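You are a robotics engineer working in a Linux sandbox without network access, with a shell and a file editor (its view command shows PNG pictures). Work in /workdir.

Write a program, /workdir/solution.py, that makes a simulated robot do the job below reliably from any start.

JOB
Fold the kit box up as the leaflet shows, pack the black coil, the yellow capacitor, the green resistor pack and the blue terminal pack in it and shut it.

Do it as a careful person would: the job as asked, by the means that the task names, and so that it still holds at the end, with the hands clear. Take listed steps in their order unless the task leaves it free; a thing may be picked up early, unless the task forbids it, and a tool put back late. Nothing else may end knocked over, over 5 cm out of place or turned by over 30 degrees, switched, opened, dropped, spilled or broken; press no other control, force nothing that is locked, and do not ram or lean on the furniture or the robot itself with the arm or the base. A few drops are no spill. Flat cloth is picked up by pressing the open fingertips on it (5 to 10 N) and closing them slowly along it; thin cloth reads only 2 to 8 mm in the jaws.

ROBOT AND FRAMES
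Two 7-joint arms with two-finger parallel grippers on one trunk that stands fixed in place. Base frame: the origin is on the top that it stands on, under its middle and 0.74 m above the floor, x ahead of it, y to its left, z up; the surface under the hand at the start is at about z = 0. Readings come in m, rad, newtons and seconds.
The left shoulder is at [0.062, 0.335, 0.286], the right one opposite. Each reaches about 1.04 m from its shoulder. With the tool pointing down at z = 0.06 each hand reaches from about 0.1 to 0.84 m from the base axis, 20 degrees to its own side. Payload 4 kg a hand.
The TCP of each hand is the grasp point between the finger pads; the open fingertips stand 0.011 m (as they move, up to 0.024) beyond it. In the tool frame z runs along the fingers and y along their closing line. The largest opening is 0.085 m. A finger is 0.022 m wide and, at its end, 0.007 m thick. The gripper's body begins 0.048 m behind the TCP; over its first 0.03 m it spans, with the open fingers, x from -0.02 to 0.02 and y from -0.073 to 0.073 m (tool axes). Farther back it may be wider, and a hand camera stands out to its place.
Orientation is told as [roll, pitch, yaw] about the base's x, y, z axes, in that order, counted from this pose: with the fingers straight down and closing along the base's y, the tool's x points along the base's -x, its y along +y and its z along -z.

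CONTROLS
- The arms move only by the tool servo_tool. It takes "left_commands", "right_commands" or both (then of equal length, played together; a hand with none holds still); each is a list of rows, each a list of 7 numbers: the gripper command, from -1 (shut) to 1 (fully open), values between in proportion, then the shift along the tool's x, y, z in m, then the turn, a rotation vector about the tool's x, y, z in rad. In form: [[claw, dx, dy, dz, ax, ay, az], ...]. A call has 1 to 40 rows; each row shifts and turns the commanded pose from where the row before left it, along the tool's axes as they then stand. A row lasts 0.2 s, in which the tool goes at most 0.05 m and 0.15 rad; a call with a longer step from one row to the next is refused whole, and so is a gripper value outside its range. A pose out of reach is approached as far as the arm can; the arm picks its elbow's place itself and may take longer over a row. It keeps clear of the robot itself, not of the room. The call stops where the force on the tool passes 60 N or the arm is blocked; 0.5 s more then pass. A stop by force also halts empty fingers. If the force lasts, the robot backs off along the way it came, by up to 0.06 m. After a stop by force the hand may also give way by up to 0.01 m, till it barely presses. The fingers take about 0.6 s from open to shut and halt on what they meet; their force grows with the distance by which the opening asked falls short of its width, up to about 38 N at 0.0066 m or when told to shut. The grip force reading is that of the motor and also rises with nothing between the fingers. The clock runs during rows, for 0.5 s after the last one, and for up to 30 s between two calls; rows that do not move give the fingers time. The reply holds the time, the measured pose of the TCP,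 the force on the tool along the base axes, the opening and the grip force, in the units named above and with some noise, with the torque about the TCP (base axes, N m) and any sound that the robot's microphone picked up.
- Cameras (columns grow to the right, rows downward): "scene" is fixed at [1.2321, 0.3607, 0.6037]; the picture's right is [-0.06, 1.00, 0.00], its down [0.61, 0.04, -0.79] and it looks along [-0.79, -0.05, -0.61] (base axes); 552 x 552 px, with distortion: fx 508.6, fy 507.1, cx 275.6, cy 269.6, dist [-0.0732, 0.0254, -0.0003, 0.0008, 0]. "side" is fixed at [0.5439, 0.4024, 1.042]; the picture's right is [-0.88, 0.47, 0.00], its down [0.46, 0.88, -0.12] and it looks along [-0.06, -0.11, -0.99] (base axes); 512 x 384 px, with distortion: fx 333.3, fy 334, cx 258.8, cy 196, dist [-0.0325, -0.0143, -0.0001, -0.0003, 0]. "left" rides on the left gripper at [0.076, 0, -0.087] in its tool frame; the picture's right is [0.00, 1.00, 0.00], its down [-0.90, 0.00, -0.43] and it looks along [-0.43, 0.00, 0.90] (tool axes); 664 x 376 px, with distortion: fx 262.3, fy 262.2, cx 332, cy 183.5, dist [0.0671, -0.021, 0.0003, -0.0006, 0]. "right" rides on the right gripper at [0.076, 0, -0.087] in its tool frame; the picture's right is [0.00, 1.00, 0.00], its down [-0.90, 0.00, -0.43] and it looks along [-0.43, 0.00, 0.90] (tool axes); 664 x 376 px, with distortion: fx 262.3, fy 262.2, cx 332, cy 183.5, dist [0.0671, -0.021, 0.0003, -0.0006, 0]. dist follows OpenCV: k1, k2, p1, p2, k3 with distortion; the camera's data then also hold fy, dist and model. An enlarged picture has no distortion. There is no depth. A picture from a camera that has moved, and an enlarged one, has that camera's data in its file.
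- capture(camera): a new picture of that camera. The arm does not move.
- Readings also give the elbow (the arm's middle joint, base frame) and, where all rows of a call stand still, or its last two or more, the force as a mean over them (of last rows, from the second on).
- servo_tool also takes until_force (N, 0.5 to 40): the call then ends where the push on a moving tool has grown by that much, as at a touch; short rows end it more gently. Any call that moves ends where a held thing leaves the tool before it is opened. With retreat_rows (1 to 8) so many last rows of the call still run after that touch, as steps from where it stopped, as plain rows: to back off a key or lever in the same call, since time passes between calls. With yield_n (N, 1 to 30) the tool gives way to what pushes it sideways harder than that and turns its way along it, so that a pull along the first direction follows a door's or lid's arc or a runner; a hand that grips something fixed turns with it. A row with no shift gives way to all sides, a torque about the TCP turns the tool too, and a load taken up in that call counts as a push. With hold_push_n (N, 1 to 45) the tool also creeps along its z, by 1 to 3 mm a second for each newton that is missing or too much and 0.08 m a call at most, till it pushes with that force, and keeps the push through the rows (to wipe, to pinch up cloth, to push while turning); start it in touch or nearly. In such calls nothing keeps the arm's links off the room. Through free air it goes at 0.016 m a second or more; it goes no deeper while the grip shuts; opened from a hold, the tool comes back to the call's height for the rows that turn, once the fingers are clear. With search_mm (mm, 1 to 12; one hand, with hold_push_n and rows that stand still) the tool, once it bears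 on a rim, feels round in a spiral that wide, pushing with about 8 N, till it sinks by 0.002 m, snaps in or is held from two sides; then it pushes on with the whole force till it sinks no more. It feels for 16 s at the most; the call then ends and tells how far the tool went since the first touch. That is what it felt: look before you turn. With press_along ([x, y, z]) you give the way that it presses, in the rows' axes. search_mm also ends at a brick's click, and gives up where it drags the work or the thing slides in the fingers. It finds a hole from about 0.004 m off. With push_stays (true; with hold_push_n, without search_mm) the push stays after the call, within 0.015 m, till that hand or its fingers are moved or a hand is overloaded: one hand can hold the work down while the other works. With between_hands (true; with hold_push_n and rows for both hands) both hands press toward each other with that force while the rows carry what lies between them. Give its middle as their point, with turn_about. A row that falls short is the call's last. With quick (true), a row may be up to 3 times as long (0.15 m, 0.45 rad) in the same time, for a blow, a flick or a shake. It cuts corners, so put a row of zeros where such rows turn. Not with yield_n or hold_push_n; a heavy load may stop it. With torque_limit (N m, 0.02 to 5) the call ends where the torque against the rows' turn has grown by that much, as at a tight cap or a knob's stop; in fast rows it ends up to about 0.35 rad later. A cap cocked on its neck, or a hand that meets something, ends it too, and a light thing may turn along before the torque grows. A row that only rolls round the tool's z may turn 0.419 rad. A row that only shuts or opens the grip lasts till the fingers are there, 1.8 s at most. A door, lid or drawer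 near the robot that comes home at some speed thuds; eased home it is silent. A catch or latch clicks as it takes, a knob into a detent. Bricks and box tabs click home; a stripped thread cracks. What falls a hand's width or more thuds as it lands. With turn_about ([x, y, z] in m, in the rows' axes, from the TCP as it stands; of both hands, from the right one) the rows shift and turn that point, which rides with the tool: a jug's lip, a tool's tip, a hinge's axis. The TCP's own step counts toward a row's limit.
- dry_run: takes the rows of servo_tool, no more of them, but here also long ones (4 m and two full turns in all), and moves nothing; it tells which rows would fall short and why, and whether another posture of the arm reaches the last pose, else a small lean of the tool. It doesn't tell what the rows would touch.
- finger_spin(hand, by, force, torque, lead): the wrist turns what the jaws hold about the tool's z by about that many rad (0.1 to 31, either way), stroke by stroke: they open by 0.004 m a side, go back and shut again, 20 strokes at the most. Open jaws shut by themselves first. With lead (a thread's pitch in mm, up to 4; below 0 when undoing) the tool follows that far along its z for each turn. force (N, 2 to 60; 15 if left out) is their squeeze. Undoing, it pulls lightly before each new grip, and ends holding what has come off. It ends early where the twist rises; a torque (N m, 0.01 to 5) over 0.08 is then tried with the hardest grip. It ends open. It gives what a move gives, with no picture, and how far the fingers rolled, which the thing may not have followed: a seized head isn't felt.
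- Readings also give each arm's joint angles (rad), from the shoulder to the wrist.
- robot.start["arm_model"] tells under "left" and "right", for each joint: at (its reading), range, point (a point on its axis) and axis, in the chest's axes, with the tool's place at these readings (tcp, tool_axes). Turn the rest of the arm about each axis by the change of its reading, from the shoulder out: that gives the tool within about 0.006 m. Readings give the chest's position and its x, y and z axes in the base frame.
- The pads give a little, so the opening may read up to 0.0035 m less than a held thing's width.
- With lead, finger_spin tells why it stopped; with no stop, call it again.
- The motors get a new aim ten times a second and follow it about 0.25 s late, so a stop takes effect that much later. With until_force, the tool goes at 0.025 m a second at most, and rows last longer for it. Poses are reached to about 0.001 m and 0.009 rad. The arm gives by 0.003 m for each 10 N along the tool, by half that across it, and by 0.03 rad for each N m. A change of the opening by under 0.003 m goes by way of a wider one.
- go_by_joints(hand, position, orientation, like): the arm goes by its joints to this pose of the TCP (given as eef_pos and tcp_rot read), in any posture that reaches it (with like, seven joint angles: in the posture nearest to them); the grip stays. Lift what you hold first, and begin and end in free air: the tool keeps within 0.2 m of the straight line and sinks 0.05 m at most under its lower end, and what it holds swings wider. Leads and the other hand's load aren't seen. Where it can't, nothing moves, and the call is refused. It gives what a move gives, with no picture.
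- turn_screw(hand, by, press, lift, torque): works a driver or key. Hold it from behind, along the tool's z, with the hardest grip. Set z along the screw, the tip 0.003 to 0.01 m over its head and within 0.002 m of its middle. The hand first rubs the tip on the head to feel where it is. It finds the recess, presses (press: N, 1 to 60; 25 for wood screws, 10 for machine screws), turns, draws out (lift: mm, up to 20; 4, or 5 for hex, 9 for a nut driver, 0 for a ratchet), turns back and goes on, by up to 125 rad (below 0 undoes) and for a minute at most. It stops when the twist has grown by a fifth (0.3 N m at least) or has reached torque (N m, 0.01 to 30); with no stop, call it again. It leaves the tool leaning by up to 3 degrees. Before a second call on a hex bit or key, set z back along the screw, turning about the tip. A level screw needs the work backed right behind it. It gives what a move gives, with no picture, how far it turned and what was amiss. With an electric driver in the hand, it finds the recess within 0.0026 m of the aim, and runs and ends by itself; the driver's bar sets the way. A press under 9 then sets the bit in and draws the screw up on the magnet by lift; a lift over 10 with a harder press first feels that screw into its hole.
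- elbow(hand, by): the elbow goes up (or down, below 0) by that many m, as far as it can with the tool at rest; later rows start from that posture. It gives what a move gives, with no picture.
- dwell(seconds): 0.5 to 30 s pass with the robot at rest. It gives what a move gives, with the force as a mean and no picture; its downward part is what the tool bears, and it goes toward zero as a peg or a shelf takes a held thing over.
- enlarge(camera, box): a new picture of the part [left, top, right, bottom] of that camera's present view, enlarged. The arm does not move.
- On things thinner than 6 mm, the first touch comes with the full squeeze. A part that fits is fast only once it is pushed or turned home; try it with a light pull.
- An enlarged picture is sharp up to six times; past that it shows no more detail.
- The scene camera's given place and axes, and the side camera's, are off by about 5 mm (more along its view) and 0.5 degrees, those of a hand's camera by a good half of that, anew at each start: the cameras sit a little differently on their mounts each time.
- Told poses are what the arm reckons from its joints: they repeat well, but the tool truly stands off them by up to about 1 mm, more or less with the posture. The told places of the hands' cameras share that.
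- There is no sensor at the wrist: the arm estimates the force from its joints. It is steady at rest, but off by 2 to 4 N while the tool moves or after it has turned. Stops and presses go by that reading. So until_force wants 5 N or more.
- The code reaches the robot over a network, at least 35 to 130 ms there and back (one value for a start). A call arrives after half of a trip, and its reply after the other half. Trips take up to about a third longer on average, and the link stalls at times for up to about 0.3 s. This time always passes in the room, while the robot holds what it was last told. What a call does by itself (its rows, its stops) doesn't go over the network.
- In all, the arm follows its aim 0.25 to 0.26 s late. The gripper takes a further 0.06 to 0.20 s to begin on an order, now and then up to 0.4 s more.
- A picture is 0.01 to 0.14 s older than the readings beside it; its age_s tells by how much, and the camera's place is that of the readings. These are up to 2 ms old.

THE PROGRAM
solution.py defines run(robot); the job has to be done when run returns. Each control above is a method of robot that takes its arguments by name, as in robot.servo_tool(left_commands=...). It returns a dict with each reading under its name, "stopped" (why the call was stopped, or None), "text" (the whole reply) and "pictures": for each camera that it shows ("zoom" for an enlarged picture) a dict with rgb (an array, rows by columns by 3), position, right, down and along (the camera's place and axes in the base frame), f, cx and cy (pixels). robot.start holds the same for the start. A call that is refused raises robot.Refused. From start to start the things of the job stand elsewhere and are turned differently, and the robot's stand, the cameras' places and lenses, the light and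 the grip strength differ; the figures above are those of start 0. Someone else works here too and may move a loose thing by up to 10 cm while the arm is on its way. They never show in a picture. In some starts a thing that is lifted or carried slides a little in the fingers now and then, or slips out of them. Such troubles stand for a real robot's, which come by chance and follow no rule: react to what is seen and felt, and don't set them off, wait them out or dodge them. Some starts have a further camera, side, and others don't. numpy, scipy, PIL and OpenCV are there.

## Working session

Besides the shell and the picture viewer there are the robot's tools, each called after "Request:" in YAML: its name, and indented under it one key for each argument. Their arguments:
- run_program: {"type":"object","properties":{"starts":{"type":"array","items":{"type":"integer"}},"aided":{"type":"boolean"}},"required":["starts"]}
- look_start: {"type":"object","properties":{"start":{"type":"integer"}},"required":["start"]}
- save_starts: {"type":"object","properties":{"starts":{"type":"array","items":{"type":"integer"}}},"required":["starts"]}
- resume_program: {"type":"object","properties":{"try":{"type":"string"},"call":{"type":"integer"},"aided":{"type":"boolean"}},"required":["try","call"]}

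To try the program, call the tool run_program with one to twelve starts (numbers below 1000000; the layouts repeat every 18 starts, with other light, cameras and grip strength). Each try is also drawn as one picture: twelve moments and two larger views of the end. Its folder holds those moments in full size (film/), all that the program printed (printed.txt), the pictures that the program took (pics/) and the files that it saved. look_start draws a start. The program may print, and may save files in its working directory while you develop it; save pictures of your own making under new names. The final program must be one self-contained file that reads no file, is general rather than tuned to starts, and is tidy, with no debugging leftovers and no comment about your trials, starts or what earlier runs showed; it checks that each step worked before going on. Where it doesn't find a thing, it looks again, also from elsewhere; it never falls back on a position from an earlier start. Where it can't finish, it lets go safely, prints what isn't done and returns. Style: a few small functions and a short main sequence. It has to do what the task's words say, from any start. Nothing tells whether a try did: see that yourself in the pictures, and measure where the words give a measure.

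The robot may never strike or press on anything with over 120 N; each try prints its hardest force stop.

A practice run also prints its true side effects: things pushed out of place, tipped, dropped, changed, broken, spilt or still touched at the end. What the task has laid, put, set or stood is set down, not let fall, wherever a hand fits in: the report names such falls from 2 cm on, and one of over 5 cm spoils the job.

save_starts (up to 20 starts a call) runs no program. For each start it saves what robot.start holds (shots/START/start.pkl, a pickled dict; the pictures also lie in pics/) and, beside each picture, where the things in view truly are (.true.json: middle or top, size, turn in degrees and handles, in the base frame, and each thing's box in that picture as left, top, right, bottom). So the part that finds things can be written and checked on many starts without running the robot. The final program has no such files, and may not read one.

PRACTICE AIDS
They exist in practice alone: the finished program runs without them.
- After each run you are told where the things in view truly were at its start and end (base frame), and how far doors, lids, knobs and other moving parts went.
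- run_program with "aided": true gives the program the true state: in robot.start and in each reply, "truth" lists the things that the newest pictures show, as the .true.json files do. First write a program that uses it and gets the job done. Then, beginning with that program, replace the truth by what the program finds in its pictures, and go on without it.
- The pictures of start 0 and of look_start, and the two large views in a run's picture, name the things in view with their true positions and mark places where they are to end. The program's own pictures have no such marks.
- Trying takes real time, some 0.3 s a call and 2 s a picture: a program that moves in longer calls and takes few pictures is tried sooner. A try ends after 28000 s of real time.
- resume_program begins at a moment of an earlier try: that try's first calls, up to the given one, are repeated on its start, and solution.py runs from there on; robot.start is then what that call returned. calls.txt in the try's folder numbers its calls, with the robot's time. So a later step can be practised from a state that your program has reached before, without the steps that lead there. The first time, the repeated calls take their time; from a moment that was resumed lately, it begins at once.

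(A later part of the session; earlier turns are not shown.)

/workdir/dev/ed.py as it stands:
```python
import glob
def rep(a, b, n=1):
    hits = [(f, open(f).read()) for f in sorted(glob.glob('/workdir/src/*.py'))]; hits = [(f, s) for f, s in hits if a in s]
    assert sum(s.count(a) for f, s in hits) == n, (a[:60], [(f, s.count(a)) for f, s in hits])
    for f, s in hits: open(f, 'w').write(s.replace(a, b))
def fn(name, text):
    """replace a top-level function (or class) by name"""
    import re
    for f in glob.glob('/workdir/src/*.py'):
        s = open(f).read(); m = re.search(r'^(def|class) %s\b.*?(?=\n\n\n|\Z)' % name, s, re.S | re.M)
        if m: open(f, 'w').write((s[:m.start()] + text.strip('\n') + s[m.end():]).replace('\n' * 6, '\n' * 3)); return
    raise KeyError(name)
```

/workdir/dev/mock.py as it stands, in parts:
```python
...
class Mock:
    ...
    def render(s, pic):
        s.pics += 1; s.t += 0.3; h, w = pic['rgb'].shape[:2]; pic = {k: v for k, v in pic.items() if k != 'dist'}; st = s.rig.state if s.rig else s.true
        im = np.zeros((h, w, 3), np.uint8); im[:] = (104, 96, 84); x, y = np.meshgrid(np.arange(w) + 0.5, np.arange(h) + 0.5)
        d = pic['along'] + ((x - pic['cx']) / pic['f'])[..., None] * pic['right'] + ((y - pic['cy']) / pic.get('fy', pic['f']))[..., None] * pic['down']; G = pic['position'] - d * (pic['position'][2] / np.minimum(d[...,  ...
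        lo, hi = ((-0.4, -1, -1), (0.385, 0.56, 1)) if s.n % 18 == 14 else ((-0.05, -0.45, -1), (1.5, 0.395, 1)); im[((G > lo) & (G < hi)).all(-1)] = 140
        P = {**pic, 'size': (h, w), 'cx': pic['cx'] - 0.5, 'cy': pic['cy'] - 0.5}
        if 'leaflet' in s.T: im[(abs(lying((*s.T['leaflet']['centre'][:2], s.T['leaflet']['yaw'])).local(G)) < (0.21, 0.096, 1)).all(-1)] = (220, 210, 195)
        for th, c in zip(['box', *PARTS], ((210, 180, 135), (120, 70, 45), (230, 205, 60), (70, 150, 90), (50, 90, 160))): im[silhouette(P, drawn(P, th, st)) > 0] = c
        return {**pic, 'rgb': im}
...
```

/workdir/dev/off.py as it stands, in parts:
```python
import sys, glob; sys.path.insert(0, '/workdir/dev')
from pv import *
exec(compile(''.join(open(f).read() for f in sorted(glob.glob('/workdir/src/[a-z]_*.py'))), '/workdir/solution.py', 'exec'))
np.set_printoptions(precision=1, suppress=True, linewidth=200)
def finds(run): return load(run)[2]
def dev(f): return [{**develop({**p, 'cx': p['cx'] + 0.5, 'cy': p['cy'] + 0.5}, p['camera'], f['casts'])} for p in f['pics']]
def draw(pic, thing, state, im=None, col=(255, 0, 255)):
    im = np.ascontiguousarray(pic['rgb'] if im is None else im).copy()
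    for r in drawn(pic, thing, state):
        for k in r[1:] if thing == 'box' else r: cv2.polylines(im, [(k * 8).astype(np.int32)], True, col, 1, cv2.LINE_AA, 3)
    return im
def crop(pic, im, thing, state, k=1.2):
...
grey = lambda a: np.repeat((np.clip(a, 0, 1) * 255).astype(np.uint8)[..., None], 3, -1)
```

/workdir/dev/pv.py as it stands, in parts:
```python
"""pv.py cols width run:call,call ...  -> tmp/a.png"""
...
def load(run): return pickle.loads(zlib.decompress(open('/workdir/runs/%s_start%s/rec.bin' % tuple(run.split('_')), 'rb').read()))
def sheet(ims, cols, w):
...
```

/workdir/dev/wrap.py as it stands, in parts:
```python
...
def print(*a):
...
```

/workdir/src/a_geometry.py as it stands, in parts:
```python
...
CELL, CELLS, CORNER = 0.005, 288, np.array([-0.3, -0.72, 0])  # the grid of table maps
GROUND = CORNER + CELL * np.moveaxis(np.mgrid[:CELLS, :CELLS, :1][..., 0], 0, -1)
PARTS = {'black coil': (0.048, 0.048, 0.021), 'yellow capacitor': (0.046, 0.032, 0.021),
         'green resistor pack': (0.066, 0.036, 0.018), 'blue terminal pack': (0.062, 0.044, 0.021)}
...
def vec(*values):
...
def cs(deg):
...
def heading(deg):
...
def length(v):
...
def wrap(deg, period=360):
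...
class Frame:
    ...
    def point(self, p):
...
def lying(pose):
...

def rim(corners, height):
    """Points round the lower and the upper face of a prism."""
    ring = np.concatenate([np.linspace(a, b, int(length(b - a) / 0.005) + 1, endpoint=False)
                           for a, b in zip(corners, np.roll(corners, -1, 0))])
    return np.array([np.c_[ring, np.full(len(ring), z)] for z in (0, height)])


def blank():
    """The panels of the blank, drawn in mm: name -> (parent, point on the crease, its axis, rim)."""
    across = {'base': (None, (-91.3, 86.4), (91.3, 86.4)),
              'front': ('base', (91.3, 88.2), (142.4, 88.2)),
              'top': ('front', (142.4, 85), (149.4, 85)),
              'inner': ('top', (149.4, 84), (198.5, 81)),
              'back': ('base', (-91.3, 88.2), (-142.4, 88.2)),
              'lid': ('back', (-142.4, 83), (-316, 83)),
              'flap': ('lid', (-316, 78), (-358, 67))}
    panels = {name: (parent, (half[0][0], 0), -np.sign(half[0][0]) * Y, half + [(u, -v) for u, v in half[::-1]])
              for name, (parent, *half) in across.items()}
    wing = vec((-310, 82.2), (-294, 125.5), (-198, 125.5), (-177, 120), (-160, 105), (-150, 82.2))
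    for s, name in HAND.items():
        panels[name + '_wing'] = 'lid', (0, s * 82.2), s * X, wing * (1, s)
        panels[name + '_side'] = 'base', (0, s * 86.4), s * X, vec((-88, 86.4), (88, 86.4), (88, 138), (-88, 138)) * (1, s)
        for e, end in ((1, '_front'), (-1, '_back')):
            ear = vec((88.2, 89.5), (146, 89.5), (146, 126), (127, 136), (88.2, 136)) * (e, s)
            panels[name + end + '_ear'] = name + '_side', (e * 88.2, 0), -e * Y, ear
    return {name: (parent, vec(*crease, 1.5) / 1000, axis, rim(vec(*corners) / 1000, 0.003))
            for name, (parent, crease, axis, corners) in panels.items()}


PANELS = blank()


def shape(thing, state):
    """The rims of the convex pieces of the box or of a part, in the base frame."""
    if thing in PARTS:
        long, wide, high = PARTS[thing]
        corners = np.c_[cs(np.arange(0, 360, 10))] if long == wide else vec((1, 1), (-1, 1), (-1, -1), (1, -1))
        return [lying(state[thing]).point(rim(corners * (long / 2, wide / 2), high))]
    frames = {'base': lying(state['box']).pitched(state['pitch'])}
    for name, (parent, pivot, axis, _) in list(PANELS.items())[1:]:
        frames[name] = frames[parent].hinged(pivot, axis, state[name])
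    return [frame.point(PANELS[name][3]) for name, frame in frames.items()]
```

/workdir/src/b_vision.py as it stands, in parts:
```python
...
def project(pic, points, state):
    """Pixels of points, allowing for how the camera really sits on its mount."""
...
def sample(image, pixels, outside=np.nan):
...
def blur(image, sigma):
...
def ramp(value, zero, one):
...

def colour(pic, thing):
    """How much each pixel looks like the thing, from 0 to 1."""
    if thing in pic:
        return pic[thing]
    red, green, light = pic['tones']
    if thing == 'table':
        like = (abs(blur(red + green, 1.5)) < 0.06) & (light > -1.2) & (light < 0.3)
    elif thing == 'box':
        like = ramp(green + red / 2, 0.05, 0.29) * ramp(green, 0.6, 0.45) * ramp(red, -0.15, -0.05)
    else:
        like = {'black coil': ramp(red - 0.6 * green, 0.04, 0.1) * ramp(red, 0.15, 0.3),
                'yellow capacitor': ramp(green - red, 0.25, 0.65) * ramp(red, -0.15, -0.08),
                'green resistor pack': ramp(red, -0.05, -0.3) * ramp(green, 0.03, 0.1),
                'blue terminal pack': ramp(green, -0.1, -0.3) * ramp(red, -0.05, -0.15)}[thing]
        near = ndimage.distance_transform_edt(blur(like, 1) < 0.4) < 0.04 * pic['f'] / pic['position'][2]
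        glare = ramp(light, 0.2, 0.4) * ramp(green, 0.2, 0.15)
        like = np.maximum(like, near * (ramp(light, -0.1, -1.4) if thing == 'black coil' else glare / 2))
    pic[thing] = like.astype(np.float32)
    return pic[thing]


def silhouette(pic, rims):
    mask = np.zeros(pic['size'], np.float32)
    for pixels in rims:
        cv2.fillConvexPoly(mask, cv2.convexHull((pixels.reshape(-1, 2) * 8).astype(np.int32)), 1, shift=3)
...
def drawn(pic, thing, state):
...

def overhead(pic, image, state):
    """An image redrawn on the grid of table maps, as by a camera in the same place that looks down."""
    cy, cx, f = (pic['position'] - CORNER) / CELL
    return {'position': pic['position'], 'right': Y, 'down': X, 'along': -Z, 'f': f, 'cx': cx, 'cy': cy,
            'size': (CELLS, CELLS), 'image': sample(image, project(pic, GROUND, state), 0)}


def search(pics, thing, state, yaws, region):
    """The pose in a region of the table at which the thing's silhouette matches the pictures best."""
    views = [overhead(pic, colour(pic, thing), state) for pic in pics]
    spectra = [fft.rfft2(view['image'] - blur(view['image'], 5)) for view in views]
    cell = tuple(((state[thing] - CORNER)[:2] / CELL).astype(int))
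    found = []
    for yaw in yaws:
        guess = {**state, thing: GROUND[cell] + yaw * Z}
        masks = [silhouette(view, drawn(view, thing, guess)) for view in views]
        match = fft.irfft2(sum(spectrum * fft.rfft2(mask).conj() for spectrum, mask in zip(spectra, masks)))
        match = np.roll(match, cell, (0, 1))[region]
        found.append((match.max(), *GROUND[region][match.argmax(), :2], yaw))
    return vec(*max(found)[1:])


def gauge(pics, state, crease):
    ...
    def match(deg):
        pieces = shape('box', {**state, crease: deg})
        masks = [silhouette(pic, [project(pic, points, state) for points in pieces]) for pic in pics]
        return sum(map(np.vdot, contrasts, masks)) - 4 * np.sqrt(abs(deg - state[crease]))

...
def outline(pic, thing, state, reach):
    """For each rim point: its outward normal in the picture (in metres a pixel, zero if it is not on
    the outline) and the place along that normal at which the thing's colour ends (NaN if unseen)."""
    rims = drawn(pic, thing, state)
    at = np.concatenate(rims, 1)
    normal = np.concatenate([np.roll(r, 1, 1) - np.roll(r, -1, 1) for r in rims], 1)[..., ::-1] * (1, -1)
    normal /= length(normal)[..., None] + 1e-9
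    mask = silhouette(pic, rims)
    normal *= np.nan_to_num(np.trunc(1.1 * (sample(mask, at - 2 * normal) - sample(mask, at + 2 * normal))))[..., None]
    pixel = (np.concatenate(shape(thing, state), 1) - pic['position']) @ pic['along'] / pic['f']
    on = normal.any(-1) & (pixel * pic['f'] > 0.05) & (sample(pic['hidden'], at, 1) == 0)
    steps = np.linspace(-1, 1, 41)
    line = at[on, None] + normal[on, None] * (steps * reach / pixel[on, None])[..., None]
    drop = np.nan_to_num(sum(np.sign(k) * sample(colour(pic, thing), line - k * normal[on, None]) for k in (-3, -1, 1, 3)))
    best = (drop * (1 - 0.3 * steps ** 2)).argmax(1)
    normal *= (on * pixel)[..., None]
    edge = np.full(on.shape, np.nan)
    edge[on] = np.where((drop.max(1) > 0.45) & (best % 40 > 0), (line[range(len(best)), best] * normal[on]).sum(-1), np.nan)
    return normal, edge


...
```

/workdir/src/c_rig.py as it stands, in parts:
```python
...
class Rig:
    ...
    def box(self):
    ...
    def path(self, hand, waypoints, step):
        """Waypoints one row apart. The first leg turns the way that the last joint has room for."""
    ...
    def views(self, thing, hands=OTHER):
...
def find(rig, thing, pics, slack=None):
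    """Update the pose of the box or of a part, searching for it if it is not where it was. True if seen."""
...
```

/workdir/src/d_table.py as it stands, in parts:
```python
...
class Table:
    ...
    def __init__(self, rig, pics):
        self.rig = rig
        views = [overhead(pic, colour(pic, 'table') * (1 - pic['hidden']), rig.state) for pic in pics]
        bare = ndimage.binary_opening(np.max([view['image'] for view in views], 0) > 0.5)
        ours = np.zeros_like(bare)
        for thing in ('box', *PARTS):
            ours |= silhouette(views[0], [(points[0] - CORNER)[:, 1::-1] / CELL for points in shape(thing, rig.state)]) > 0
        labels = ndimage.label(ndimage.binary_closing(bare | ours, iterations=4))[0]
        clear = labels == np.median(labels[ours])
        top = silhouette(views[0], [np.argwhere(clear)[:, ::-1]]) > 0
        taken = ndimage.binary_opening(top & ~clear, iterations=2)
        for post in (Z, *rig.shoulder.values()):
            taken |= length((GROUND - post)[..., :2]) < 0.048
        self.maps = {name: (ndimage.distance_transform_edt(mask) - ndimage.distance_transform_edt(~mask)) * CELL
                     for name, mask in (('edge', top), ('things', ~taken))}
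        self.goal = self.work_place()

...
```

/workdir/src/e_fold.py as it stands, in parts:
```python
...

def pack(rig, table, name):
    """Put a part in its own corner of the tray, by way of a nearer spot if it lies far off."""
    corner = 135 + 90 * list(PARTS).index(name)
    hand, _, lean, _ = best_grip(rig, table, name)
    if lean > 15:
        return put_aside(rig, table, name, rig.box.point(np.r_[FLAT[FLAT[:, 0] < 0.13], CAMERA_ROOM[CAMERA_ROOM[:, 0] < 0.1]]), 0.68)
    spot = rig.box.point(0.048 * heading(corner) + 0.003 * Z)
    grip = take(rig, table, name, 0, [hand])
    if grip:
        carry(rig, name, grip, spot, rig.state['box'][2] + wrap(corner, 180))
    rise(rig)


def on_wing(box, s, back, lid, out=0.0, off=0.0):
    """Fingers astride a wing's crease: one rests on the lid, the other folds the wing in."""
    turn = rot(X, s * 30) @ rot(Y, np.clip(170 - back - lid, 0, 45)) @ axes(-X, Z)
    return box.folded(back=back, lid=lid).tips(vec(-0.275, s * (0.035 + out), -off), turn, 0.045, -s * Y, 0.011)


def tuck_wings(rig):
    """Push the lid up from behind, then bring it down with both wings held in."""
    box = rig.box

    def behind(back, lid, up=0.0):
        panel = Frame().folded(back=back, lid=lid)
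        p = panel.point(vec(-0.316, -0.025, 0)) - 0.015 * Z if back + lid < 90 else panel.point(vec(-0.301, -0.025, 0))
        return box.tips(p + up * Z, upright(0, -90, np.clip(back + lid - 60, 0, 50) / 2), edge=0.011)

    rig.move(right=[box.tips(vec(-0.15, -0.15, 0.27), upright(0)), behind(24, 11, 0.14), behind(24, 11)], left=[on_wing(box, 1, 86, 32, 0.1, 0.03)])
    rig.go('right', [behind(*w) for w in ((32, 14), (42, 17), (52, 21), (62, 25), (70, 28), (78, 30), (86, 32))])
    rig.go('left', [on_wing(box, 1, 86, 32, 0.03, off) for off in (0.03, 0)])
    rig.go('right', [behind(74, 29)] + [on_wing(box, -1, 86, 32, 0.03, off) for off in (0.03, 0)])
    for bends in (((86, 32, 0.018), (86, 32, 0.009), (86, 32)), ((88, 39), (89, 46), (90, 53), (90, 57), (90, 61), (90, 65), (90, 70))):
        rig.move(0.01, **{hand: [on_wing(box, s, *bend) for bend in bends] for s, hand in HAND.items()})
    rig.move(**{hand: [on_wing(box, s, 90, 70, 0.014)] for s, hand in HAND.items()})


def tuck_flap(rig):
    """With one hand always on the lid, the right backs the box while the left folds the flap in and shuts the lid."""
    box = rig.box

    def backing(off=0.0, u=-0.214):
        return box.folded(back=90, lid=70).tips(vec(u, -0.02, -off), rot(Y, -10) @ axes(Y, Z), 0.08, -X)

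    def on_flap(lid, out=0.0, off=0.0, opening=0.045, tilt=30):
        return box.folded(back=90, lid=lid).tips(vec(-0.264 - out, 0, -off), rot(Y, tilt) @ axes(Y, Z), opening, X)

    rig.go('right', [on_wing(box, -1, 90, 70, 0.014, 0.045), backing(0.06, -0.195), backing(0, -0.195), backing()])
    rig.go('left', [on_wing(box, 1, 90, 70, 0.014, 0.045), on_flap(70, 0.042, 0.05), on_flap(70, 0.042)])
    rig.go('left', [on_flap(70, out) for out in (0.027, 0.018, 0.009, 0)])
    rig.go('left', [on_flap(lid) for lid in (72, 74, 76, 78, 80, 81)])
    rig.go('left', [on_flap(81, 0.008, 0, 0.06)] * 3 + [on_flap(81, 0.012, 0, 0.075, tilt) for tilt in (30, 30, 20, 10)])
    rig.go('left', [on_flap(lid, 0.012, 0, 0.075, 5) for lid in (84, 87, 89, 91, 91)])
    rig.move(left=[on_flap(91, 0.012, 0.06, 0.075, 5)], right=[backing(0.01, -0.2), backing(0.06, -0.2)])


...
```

```bash
cd /workdir; cp -r src keep/src037; for s in 3 5; do grep -E "blue\(|carry:1[0-9]" runs/037_start$s/log.txt | tail -5 | cut -c1-170; done; for s in 2 3 5 9; do echo == $s; grep -E "over:2 .*(R[12][0-9] |R9|click)|tuck_wings:14|tuck_flap:1[2-6]|STOP|LOST|reach|REFUSED" runs/037_start$s/log.txt | cut -c1-170; tail -1 runs/037_start$s/log.txt; done
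```

```text
[191] 353s carry:12 L36 F1,0,4 R85 F0,0,-1 | green(487,156,12 y132 t0)
[192] 356s carry:14 L44 F0,-0,0 R85 F-0,0,-0 | 
[205] 372s carry:9 L44 F1,-1,-1 R85 F-1,-1,-1 | blue(490,224,85 y42 t0)
[206] 375s carry:12 L44 F-2,0,-1 R85 F0,0,-0 STOP stopped in row 2 (left hand): the force on the tool changed by as much as was asked; the c | blue(490,224,31 y41 t7)
[207] 378s carry:14 L52 F-1,-2,-1 R85 F0,0,-1 | blue(490,224,23 y41 t18)
[211] 377s carry:12 L36 F-0,1,0 R85 F1,-0,-1 | green(491,139,12 y-51 t0)
[212] 379s carry:14 L44 F-2,2,-1 R85 F0,-0,-1 | 
[225] 399s carry:9 L44 F-0,2,-1 R85 F-2,-1,-2 | blue(498,206,86 y39 t0)
[226] 402s carry:12 L44 F-0,-1,-1 R85 F-1,1,1 STOP stopped in row 2 (left hand): the force on the tool changed by as much as was asked; the c | blue(498,205,28 y39 t10)
[227] 404s carry:14 L52 F0,-1,0 R85 F1,2,1 | blue(500,206,22 y39 t17)
== 2
[89] 162s over:2 L0 F-2,-1,-1 R9 F-1,0,3 | inner=109 top=71
[90] 166s over:2 L0 F-1,-1,-1 R0 F-3,-5,24 heard:click, click | top=84 inner=95
[216] 383s tuck_wings:14 L46 F-0,8,0 R46 F-1,-8,2 | box(453,163,2 y-3 t0) rw=106 lw=100
[217] 386s tuck_wings:14 L46 F-0,6,0 R46 F-1,-4,4 | rw=108 lid=69
[221] 397s tuck_flap:12 L46 F4,0,1 R81 F-4,0,2 | flap=91 back=87 lid=73
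[222] 398s tuck_flap:13 L46 F2,0,1 R81 F-3,0,1 HELD | box(450,162,2 y-2 t0) flap=84
[223] 399s tuck_flap:13 L46 F4,-1,2 R81 F-6,-0,2 | flap=106 lid=84
[224] 402s tuck_flap:14 L76 F1,-0,0 R80 F-0,1,1 | box(454,162,2 y-2 t0) flap=92
[225] 403s tuck_flap:15 L76 F-0,1,3 R80 F-1,1,1 | flap=87 lid=92
[226] 404s tuck_flap:16 L76 F-2,-0,0 R80 F-1,-0,-0 | 
[230]    see box [95 95 95] err -0.4 -0.7 0.4 top 78/83 lfe 83/90 lbe 86/90 rfe 83/90 rbe 83/90 
== 3
[17]    see black [5; 26] err -42.7 31.8 -0.0 LOST
[30]    see black [5; 24] err -42.7 31.8 -0.0 LOST
[39]    see black [5; 26] err -42.7 31.8 -0.0 LOST
[48]    see black [5; 26] err -42.7 31.8 -0.0 LOST
[61]    see black [5; 26] err -42.7 31.8 -0.0 LOST
[74]    see black [5; 24] err -42.7 31.8 -0.0 LOST
[86]    see black [5; 26] err -42.7 31.8 -0.0 LOST
[98]    see black [3; 26] err -42.7 31.8 -0.0 LOST
[111] 198s over:2 L0 F-1,0,-2 R15 F0,-0,2 | inner=102 top=72
[113] 206s over:2 L30 F1,1,0 R9 F-0,-0,2 | 
[117] 214s over:2 L30 F-0,1,-1 R29 F-2,-1,-1 | 
[118] 217s over:2 L30 F0,-0,-1 R9 F-3,-3,3 | 
[119] 221s over:2 L30 F-0,1,-1 R0 F-3,-7,23 heard:click, click | top=86 inner=94
[125]    see black [5; 26] err -42.7 31.8 -0.0 LOST
[206] 375s carry:12 L44 F-2,0,-1 R85 F0,0,-0 STOP stopped in row 2 (left hand): the force on the tool changed by as much as was asked; the c | blue(490,224,31 y41 t7)
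[221] 396s tuck_wings:14 L47 F0,9,-1 R46 F-1,-10,0 | box(456,194,2 y-3 t0) rw=93 lw=105
[222] 399s tuck_wings:14 L46 F0,6,2 R46 F-1,-7,0 | rw=98 lid=69
[227] 411s tuck_flap:12 L57 F4,2,2 R82 F-6,-2,3 | box(452,192,2 y-3 t0) flap=85 back=86 lid=75
[228] 413s tuck_flap:13 L46 F3,1,3 R81 F-3,0,1 | flap=102 lid=84
[229] 415s tuck_flap:14 L76 F0,1,-1 R80 F0,0,1 | box(455,192,2 y-2 t0) flap=92
[230] 417s tuck_flap:15 L76 F-2,1,5 R80 F1,1,1 | flap=87 lid=92
[231] 418s tuck_flap:16 L76 F-1,-1,-0 R80 F1,1,-0 | 
[235]    see box [93 94 94] err -2.6 1.0 0.1 top 79/84 inner 98/95 ls 94/89 lfe 87/90 rfe 86/90 rbe 86/90 
== 5
[124] 213s over:2 L0 F0,-0,-1 R20 F-2,0,0 | inner=88 top=80
[126] 221s over:2 L30 F-0,-1,-1 R9 F-1,0,0 | box(453,178,2 y-6 t0)
[127] 224s over:2 L30 F-0,-1,1 R0 F-4,-6,21 heard:click, click | top=85 inner=95
[226] 402s carry:12 L44 F-0,-1,-1 R85 F-1,1,1 STOP stopped in row 2 (left hand): the force on the tool changed by as much as was asked; the c | blue(498,205,28 y39 t10)
[241] 424s tuck_wings:14 L47 F1,7,-0 R47 F0,-8,3 | box(460,181,2 y-6 t0) rw=88 lw=113
[242] 427s tuck_wings:14 L46 F0,4,-0 R47 F-0,-4,2 | rw=95 lw=109 lid=69
[247] 440s tuck_flap:12 L47 F7,-2,2 R81 F-4,0,3 | box(458,176,2 y-6 t0) flap=94 back=86 lid=75
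[248] 441s tuck_flap:13 L46 F4,-1,3 R81 F-1,1,2 HELD | flap=90
[249] 442s tuck_flap:13 L46 F4,-0,4 R81 F-4,3,2 | flap=107 lid=84
[250] 445s tuck_flap:14 L76 F-1,-1,0 R80 F2,1,0 | box(465,174,2 y-5 t0) flap=92 back=88
[251] 447s tuck_flap:15 L76 F-1,-3,4 R80 F1,2,-1 | flap=88 lid=92
[252] 448s tuck_flap:16 L76 F-0,-2,-1 R80 F1,2,-0 | 
[256]    see box [96 91 95] err 1.0 -1.2 0.2 top 79/83 lfe 84/90 lbe 84/90 rfe 84/90 rbe 82/90 
== 9
[134] 232s over:2 L0 F-1,-1,-0 R9 F-1,-3,0 | box(460,218,2 y0 t0) inner=108 top=72
[135] 236s over:2 L0 F-1,-2,-1 R0 F-3,-9,21 heard:click, click | top=83 inner=96
[216] 395s carry:12 L44 F-1,0,-0 R85 F-1,-0,0 STOP stopped in row 2 (left hand): the force on the tool changed by as much as was asked; the c | blue(495,249,31 y-135 t3)
[231] 416s tuck_wings:14 L46 F-1,6,-1 R46 F-1,-5,1 | rw=94 lw=108
[232] 419s tuck_wings:14 L46 F-0,4,2 R46 F-1,-4,4 | lid=70
[236] 431s tuck_flap:12 L46 F2,2,1 R81 F-7,-3,5 | box(457,218,2 y0 t0) blue(493,249,14 y-133 t0) flap=96 back=86 lid=75
[237] 433s tuck_flap:13 L46 F3,1,2 R81 F-8,-1,4 | flap=100 lid=84
[238] 435s tuck_flap:14 L75 F-2,-1,-1 R80 F-4,-1,2 | flap=92
[239] 437s tuck_flap:15 L75 F-1,-1,4 R80 F-4,-2,2 | flap=88 lid=92
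[240] 438s tuck_flap:16 L75 F-2,1,-1 R80 F-3,-3,2 | 
[244]    see box [89 93 94] err -2.4 -1.5 -0.1 top 80/82 ls 92/89 lfe 86/90 lbe 83/90 rfe 85/90 rbe 86/90 
```

View /workdir/runs/037_start3/film.png

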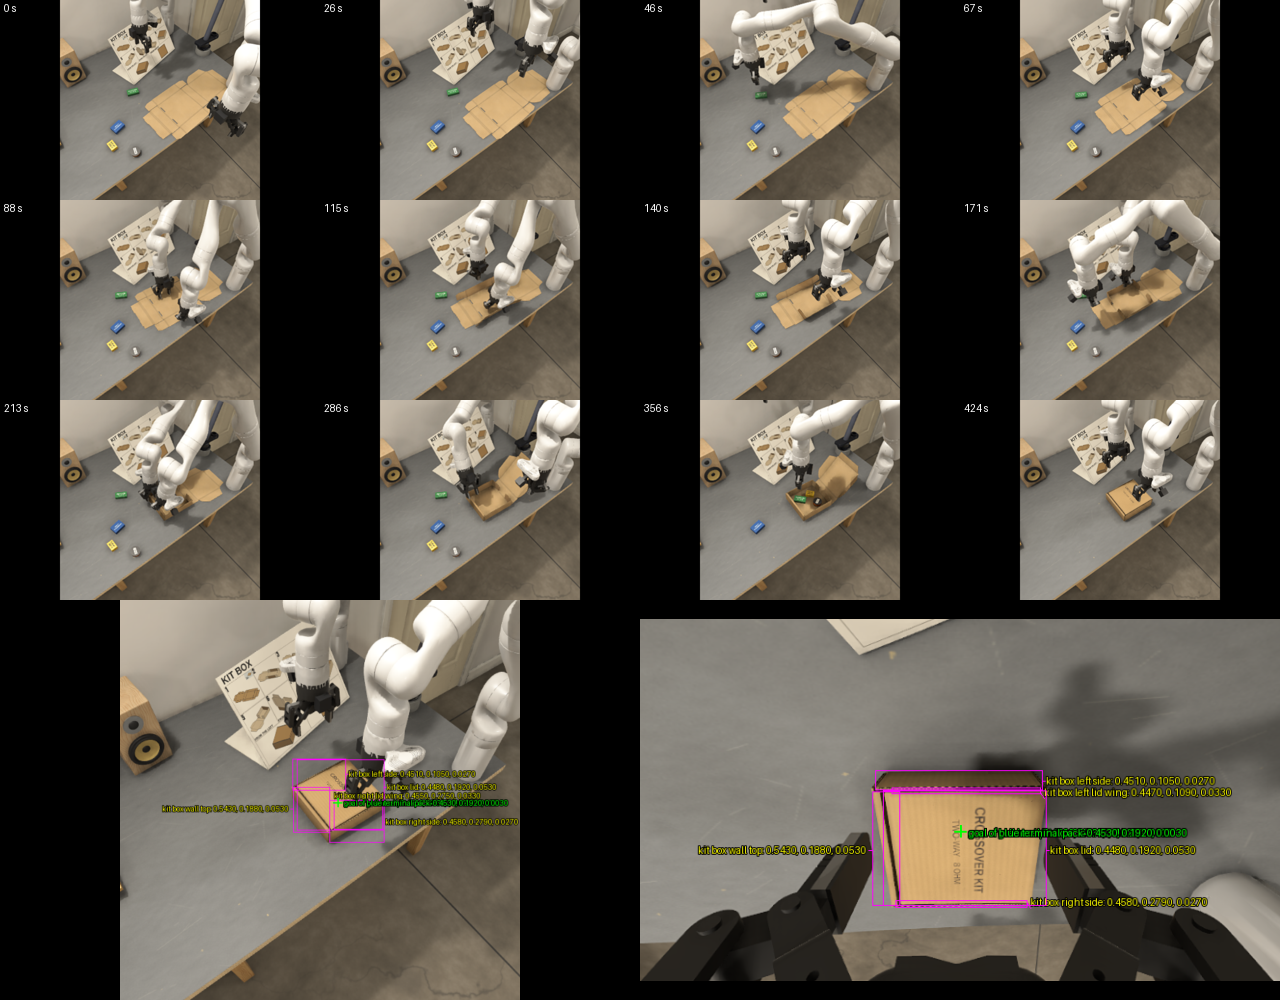

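```bash
cd /workdir; grep -E "see black|black\(" runs/037_start3/log.txt | sed -n '1p;11,16p' | cut -c1-150; grep -h -m1 "see black" runs/037_start{2,5,9}/log.txt; cat > tmp/c1.py <<'E'
import sys; sys.path.insert(0,'/workdir/dev')
from off import *
ims=[]
F=[f for f in finds('037_3') if f['thing']=='black coil']
for f in F[:1]+[f for f in F if len(f['pics'])in(2,3)][:3]:
    st={**f['now'],'black coil':f['T']['black coil'][:3]}
    for p in dev(f): ims+=[crop(p,p['rgb'],f['thing'],st,1.5), crop(p,grey(colour(p,'black coil')),f['thing'],st,1.5)]
sheet(ims,8,210)
E
python3 tmp/c1.py
```

```text
[12]    see black [0 0 0 0 0; 0 0 7 33 3] err -42.7 31.8 -0.0 
[152]    see black [4 0; 57 0] err -4.3 2.1 0.0 
[155]    see black [25 45; 30 44] err -1.3 1.0 -0.0 
[158]    see black [26 40; 26 40] err -0.8 0.4 -0.0 
[160] 304s carry:9 L48 F0,2,-2 R85 F-0,1,-2 | black(421,229,85 y26 t0)
[161] 307s carry:12 L48 F-0,-1,-1 R85 F-0,-0,0 | black(422,228,14 y26 t0)
[170]    see black [60 70 33] err -2.2 0.5 0.0 
[12]    see black [0 0 0 0 0; 0 0 37 22 75] err -3.3 1.1 -0.0 
[12]    see black [0 0 0 0 0; 0 0 68 41 82] err -2.1 0.6 0.0 
[12]    see black [0 0 0 0 0; 0 0 64 41 26] err -3.1 0.2 -0.0 
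```

View /workdir/tmp/a.png

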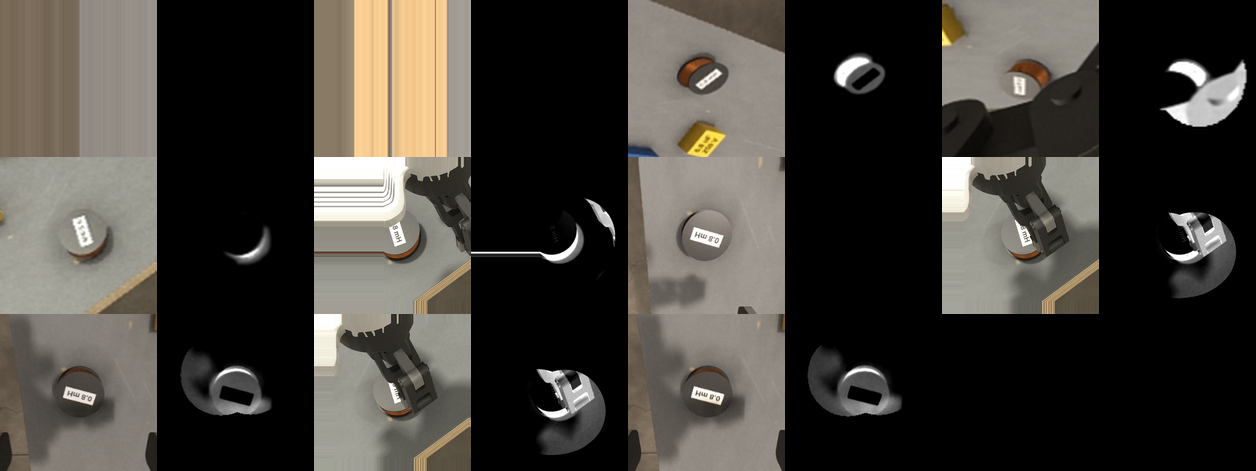

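```bash
cd /workdir/src; PYTHONPATH=../dev python3 - <<'E'
from ed import *
rep("""        corners = np.c_[cs(np.arange(0, 360, 10))] if long == wide else vec((1, 1), (-1, 1), (-1, -1), (1, -1))
        return [lying(state[thing]).point(rim(corners * (long / 2, wide / 2), high))]
""", """        pieces = COIL if thing == 'black coil' else [rim(SQUARE * (long, wide), 0, high)]
        return [lying(state[thing]).point(points) for points in pieces]
""")
rep("def rim(corners, height):", "def rim(corners, *heights):")
rep("for z in (0, height)])", "for z in heights])")
rep("rim(vec(*corners) / 1000, 0.003)", "rim(vec(*corners) / 1000, 0, 0.003)")
rep("PANELS = blank()\n", """PANELS = blank()
SQUARE, ROUND = vec((1, 1), (-1, 1), (-1, -1), (1, -1)) / 2, np.c_[cs(np.arange(0, 360, 15))] / 2
COIL = rim(0.043 * ROUND[::2], 0.002, 0.019), rim(0.048 * ROUND, 0.019, 0.021), rim(SQUARE * (0.032, 0.014), 0.021, 0.021)
""".replace("ROUND[::2]", "ROUND").replace("360, 15", "360, 11.25"))
fn('colour', '''
def colour(pic, thing):
    """How much each pixel looks like the thing, from 0 to 1. The coil is known by its winding and its label."""
    if thing in pic:
        return pic[thing]
    red, green, light = pic['tones']
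    centimetre = 0.01 * pic['f'] / pic['position'][2]
    if thing == 'table':
        like = (abs(blur(red + green, 1.5)) < 0.06) & (light > -1.2) & (light < 0.3)
    elif thing == 'box':
        like = ramp(green + red / 2, 0.05, 0.29) * ramp(green, 0.6, 0.45) * ramp(red, -0.15, -0.05)
    elif thing == 'black coil':
        spot = light - ndimage.grey_opening(light, int(1.6 * centimetre))
        label = ramp(spot, 0.1, 0.35) * ramp(light, 0, 0.3) * ramp(blur(abs(red) + abs(green), centimetre / 4), 0.3, 0.2)
        like = np.maximum(label, ramp(red - 0.6 * green, 0.04, 0.1) * ramp(red, 0.15, 0.3))
    else:
        like = {'yellow capacitor': ramp(green - red, 0.25, 0.65) * ramp(red, -0.15, -0.08),
                'green resistor pack': ramp(red, -0.05, -0.3) * ramp(green, 0.03, 0.1),
                'blue terminal pack': ramp(green, -0.1, -0.3) * ramp(red, -0.05, -0.15)}[thing]
        near = ndimage.distance_transform_edt(blur(like, 1) < 0.4) < 4 * centimetre
        like = np.maximum(like, near * ramp(light, 0.2, 0.4) * ramp(green, 0.2, 0.15) / 2)
    pic[thing] = like.astype(np.float32)
    return pic[thing]
''')
fn('silhouette', '''
def silhouette(pic, thing, state):
    """The pixels that should have the thing's colour. The coil's second piece, its flange, covers the first."""
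    mask = np.zeros(pic['size'], np.float32)
    for n, points in enumerate(shape(thing, state)):
        hull = cv2.convexHull((project(pic, points, state).reshape(-1, 2) * 8).astype(np.int32))
        cv2.fillConvexPoly(mask, hull, int((thing, n) != ('black coil', 1)), shift=3)
    return mask
''')
fn('drawn', '')
rep("silhouette(view, drawn(view, thing, guess))", "silhouette(view, thing, guess)")
rep("""        pieces = shape('box', {**state, crease: deg})
        masks = [silhouette(pic, [project(pic, points, state) for points in pieces]) for pic in pics]
""", """        masks = [silhouette(pic, 'box', {**state, crease: deg}) for pic in pics]
""")
rep("    rims = drawn(pic, thing, state)\n", "    rims = [project(pic, points, state) for points in shape(thing, state)]\n")
rep("mask = silhouette(pic, rims)", "mask = silhouette(pic, thing, state)")
rep("""        ours = np.zeros_like(bare)
        for thing in ('box', *PARTS):
            ours |= silhouette(views[0], [(points[0] - CORNER)[:, 1::-1] / CELL for points in shape(thing, rig.state)]) > 0
""", """        ours = np.any([silhouette(looking_down(100 * Z), thing, rig.state) for thing in ('box', *PARTS)], 0)
""")
rep("top = silhouette(views[0], [np.argwhere(clear)[:, ::-1]]) > 0", "top = cv2.fillConvexPoly(np.uint8(clear), cv2.convexHull(cv2.findNonZero(np.uint8(clear))), 1) > 0")
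rep("""        views = [overhead(pic, colour(pic, 'table') * (1 - pic['hidden']), rig.state) for pic in pics]
        bare = ndimage.binary_opening(np.max([view['image'] for view in views], 0) > 0.5)
""", """        views = [sample(colour(pic, 'table') * (1 - pic['hidden']), project(pic, GROUND, rig.state), 0) for pic in pics]
        bare = ndimage.binary_opening(np.max(views, 0) > 0.5)
""")
fn('overhead', '''
def looking_down(position):
    """The camera at a given place whose picture is the grid of table maps."""
    cy, cx, f = (position - CORNER) / CELL
    return {'position': position, 'right': Y, 'down': X, 'along': -Z, 'f': f, 'cx': cx, 'cy': cy, 'size': (CELLS, CELLS)}
''')
rep("""    views = [overhead(pic, colour(pic, thing), state) for pic in pics]
    spectra = [fft.rfft2(view['image'] - blur(view['image'], 5)) for view in views]
""", """    maps = [sample(colour(pic, thing) * (1 - 0.6 * pic['hidden']), project(pic, GROUND, state), 0) for pic in pics]
    spectra = [fft.rfft2(image - blur(image, 5)) for image in maps]
""")
rep("[silhouette(view, thing, guess) for view in views]", "[silhouette(looking_down(pic['position']), thing, guess) for pic in pics]")
# packing and closing
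rep("""    corner = 135 + 90 * list(PARTS).index(name)
""", """    corner, out = CORNERS[name]
""")
rep("rig.box.point(0.048 * heading(corner)", "rig.box.point(out * heading(corner)")
rep("def pack(rig, table, name):", "CORNERS = dict(zip(PARTS, ((135, 0.056), (-45, 0.056), (-135, 0.048), (45, 0.048))))\n\n\ndef pack(rig, table, name):")
rep("s * (0.035 + out)", "s * (0.032 + out)")
rep("86, 32, 0.03, off)", "86, 32, 0.033, off)", 2)
rep("90, 70, 0.014", "90, 70, 0.017", 3)
rep("u=-0.214)", "u=-0.217)")
rep("vec(-0.264 - out, 0, -off)", "vec(-0.259 - out, 0, -off)")
rep("on_flap(70, 0.042, 0.05), on_flap(70, 0.042)]", "on_flap(70, 0.049, 0.05), on_flap(70, 0.049)]")
rep("for out in (0.027, 0.018, 0.009, 0)", "for out in (0.036, 0.027, 0.018, 0.009, 0)")
rep("[on_flap(81, 0.008, 0, 0.06)] * 3 + [on_flap(81, 0.012, 0, 0.075, tilt)", "[on_flap(81, 0.012, 0, 0.06)] * 3 + [on_flap(81, 0.018, 0, 0.075, tilt)")
rep("on_flap(lid, 0.012, 0, 0.075, 5)", "on_flap(lid, 0.018, 0, 0.075, 5)")
rep("on_flap(91, 0.012, 0.06, 0.075, 5)", "on_flap(91, 0.018, 0.06, 0.075, 5)")
E
cd ..; sed -i 's/silhouette(P, drawn(P, th, st))/silhouette(P, th, st)/' dev/mock.py; sed -i 's/^def finds(run)/def drawn(pic, thing, state): return [project(pic, p, state) for p in shape(thing, state)]\ndef finds(run)/' dev/off.py
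cat > tmp/c4.py <<'E'
import sys; sys.path.insert(0,'/workdir/dev')
from off import *
import off, types, os
if not os.path.exists('tmp/coil.pkl'):
    keep=[]
    for run in ('036_1','036_10','036_17','037_2','037_3','037_5','037_9'):
        F=[{**f,'run':run} for f in finds(run) if f['thing']=='black coil']; keep+=[f for f in F if len(f['pics'])>1]+[f for f in F if len(f['pics'])==1][::5]
    pickle.dump(keep,open('tmp/coil.pkl','wb'))
rng=np.random.default_rng(1); REACH=(GROUND[..., 0] > -0.1) & np.any([length(GROUND - s) < 0.97 for s in (vec(.062,.335,.286),vec(.062,-.335,.286))], 0)
S=[]; f0=off.fit
def ff(*a,**k): r=f0(*a,**k); S.append(r[1]); return r
off.fit=ff
for f in pickle.load(open('tmp/coil.pkl','rb')):
    th=f['thing']; P=dev(f); t=f['T'][th][:3]; d=heading(rng.uniform(0,360))*rng.uniform(.015,.1)+Z*rng.uniform(-45,45)
    rig=types.SimpleNamespace(state={**f['now'],th:t+d},in_reach=REACH); S.clear(); ok=off.find(rig,th,P)
    e=(rig.state[th]-t); e[2]=wrap(e[2],180); s='%s:%d [%s] e%.0f,%.0f,%.0f'%(f['run'][4:],f['n'],' '.join('%d'%(100*x) for x in max(S,key=sum)),*e*(1000,1000,1))
    rig=types.SimpleNamespace(state={**f['now'],th:t+0.07*Y},in_reach=REACH&(length((GROUND-t)[...,:2])>0.07)); S.clear(); off.find(rig,th,P); s+=' fp%d'%(100*max(S[-1]))
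    print(s+('' if ok else ' LOST'), end=' | ')
E
time python3 tmp/c4.py
```

```text
1:11 [0 0 79 83 82] e-3,0,1 fp50 | 1:134 [83 39] e-2,1,-5 fp0 | 1:16 [79] e-3,1,7 fp45 | 10:11 [79 0 80 82 72] e1,0,-0 fp40 | 10:19 [84 72] e1,1,1 fp5 | 10:16 [69] e2,1,12 fp42 | 10:69 [28] e11,36,23 fp54 LOST | 17:11 [0 0 80 88 83] e-2,1,0 fp34 | 17:19 [71 75] e-2,0,-1 fp0 | 17:134 [86 73] e-2,1,-2 fp0 | 17:16 [79] e-3,1,6 fp58 | 2:12 [10 40 32 23 33] e-242,-385,10 fp40 | 2:123 [86 80] e-2,-0,2 fp0 | 2:135 [83 74 81] e-1,-1,1 fp17 | 2:17 [81] e-3,0,4 fp55 | 2:76 [81] e-3,0,3 fp49 | 3:12 [0 0 76 83 77] e-5,2,3 fp38 | 3:152 [31 75] e-0,0,-2 fp0 | 3:155 [35 77] e0,0,-4 fp0 | 3:158 [29 76] e1,-0,-6 fp0 | 3:170 [55 69 84] e-2,1,2 fp46 | 3:17 [57] e-287,-794,10 fp27 | 3:74 [39] e-312,-806,29 fp39 | 5:12 [0 0 87 88 75] e-2,-1,-2 fp46 | 5:20 [89 64] e-1,-1,1 fp2 | 5:160 [84 57] e-1,0,4 fp17 | 5:163 [86 60] e-1,0,2 fp0 | 5:175 [84 37 57] e-2,-1,-3 fp47 | 5:17 [68] e-1,-2,15 fp41 | 5:74 [87] e-2,0,-1 fp41 | 9:12 [0 0 80 85 75] e-4,-1,1 fp62 | 9:20 [83 64] e-3,0,1 fp31 | 9:168 [0 35] e-132,-120,89 fp35 | 9:180 [83 70 81] e-2,-1,-1 fp33 | 9:17 [33] e-220,-594,40 fp39 | 9:70 [40] e-264,-477,46 fp36 | 9:141 [38] e-262,-477,49 fp38 | 
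real	0m14.964s
user	0m14.261s
sys	0m0.798s
```

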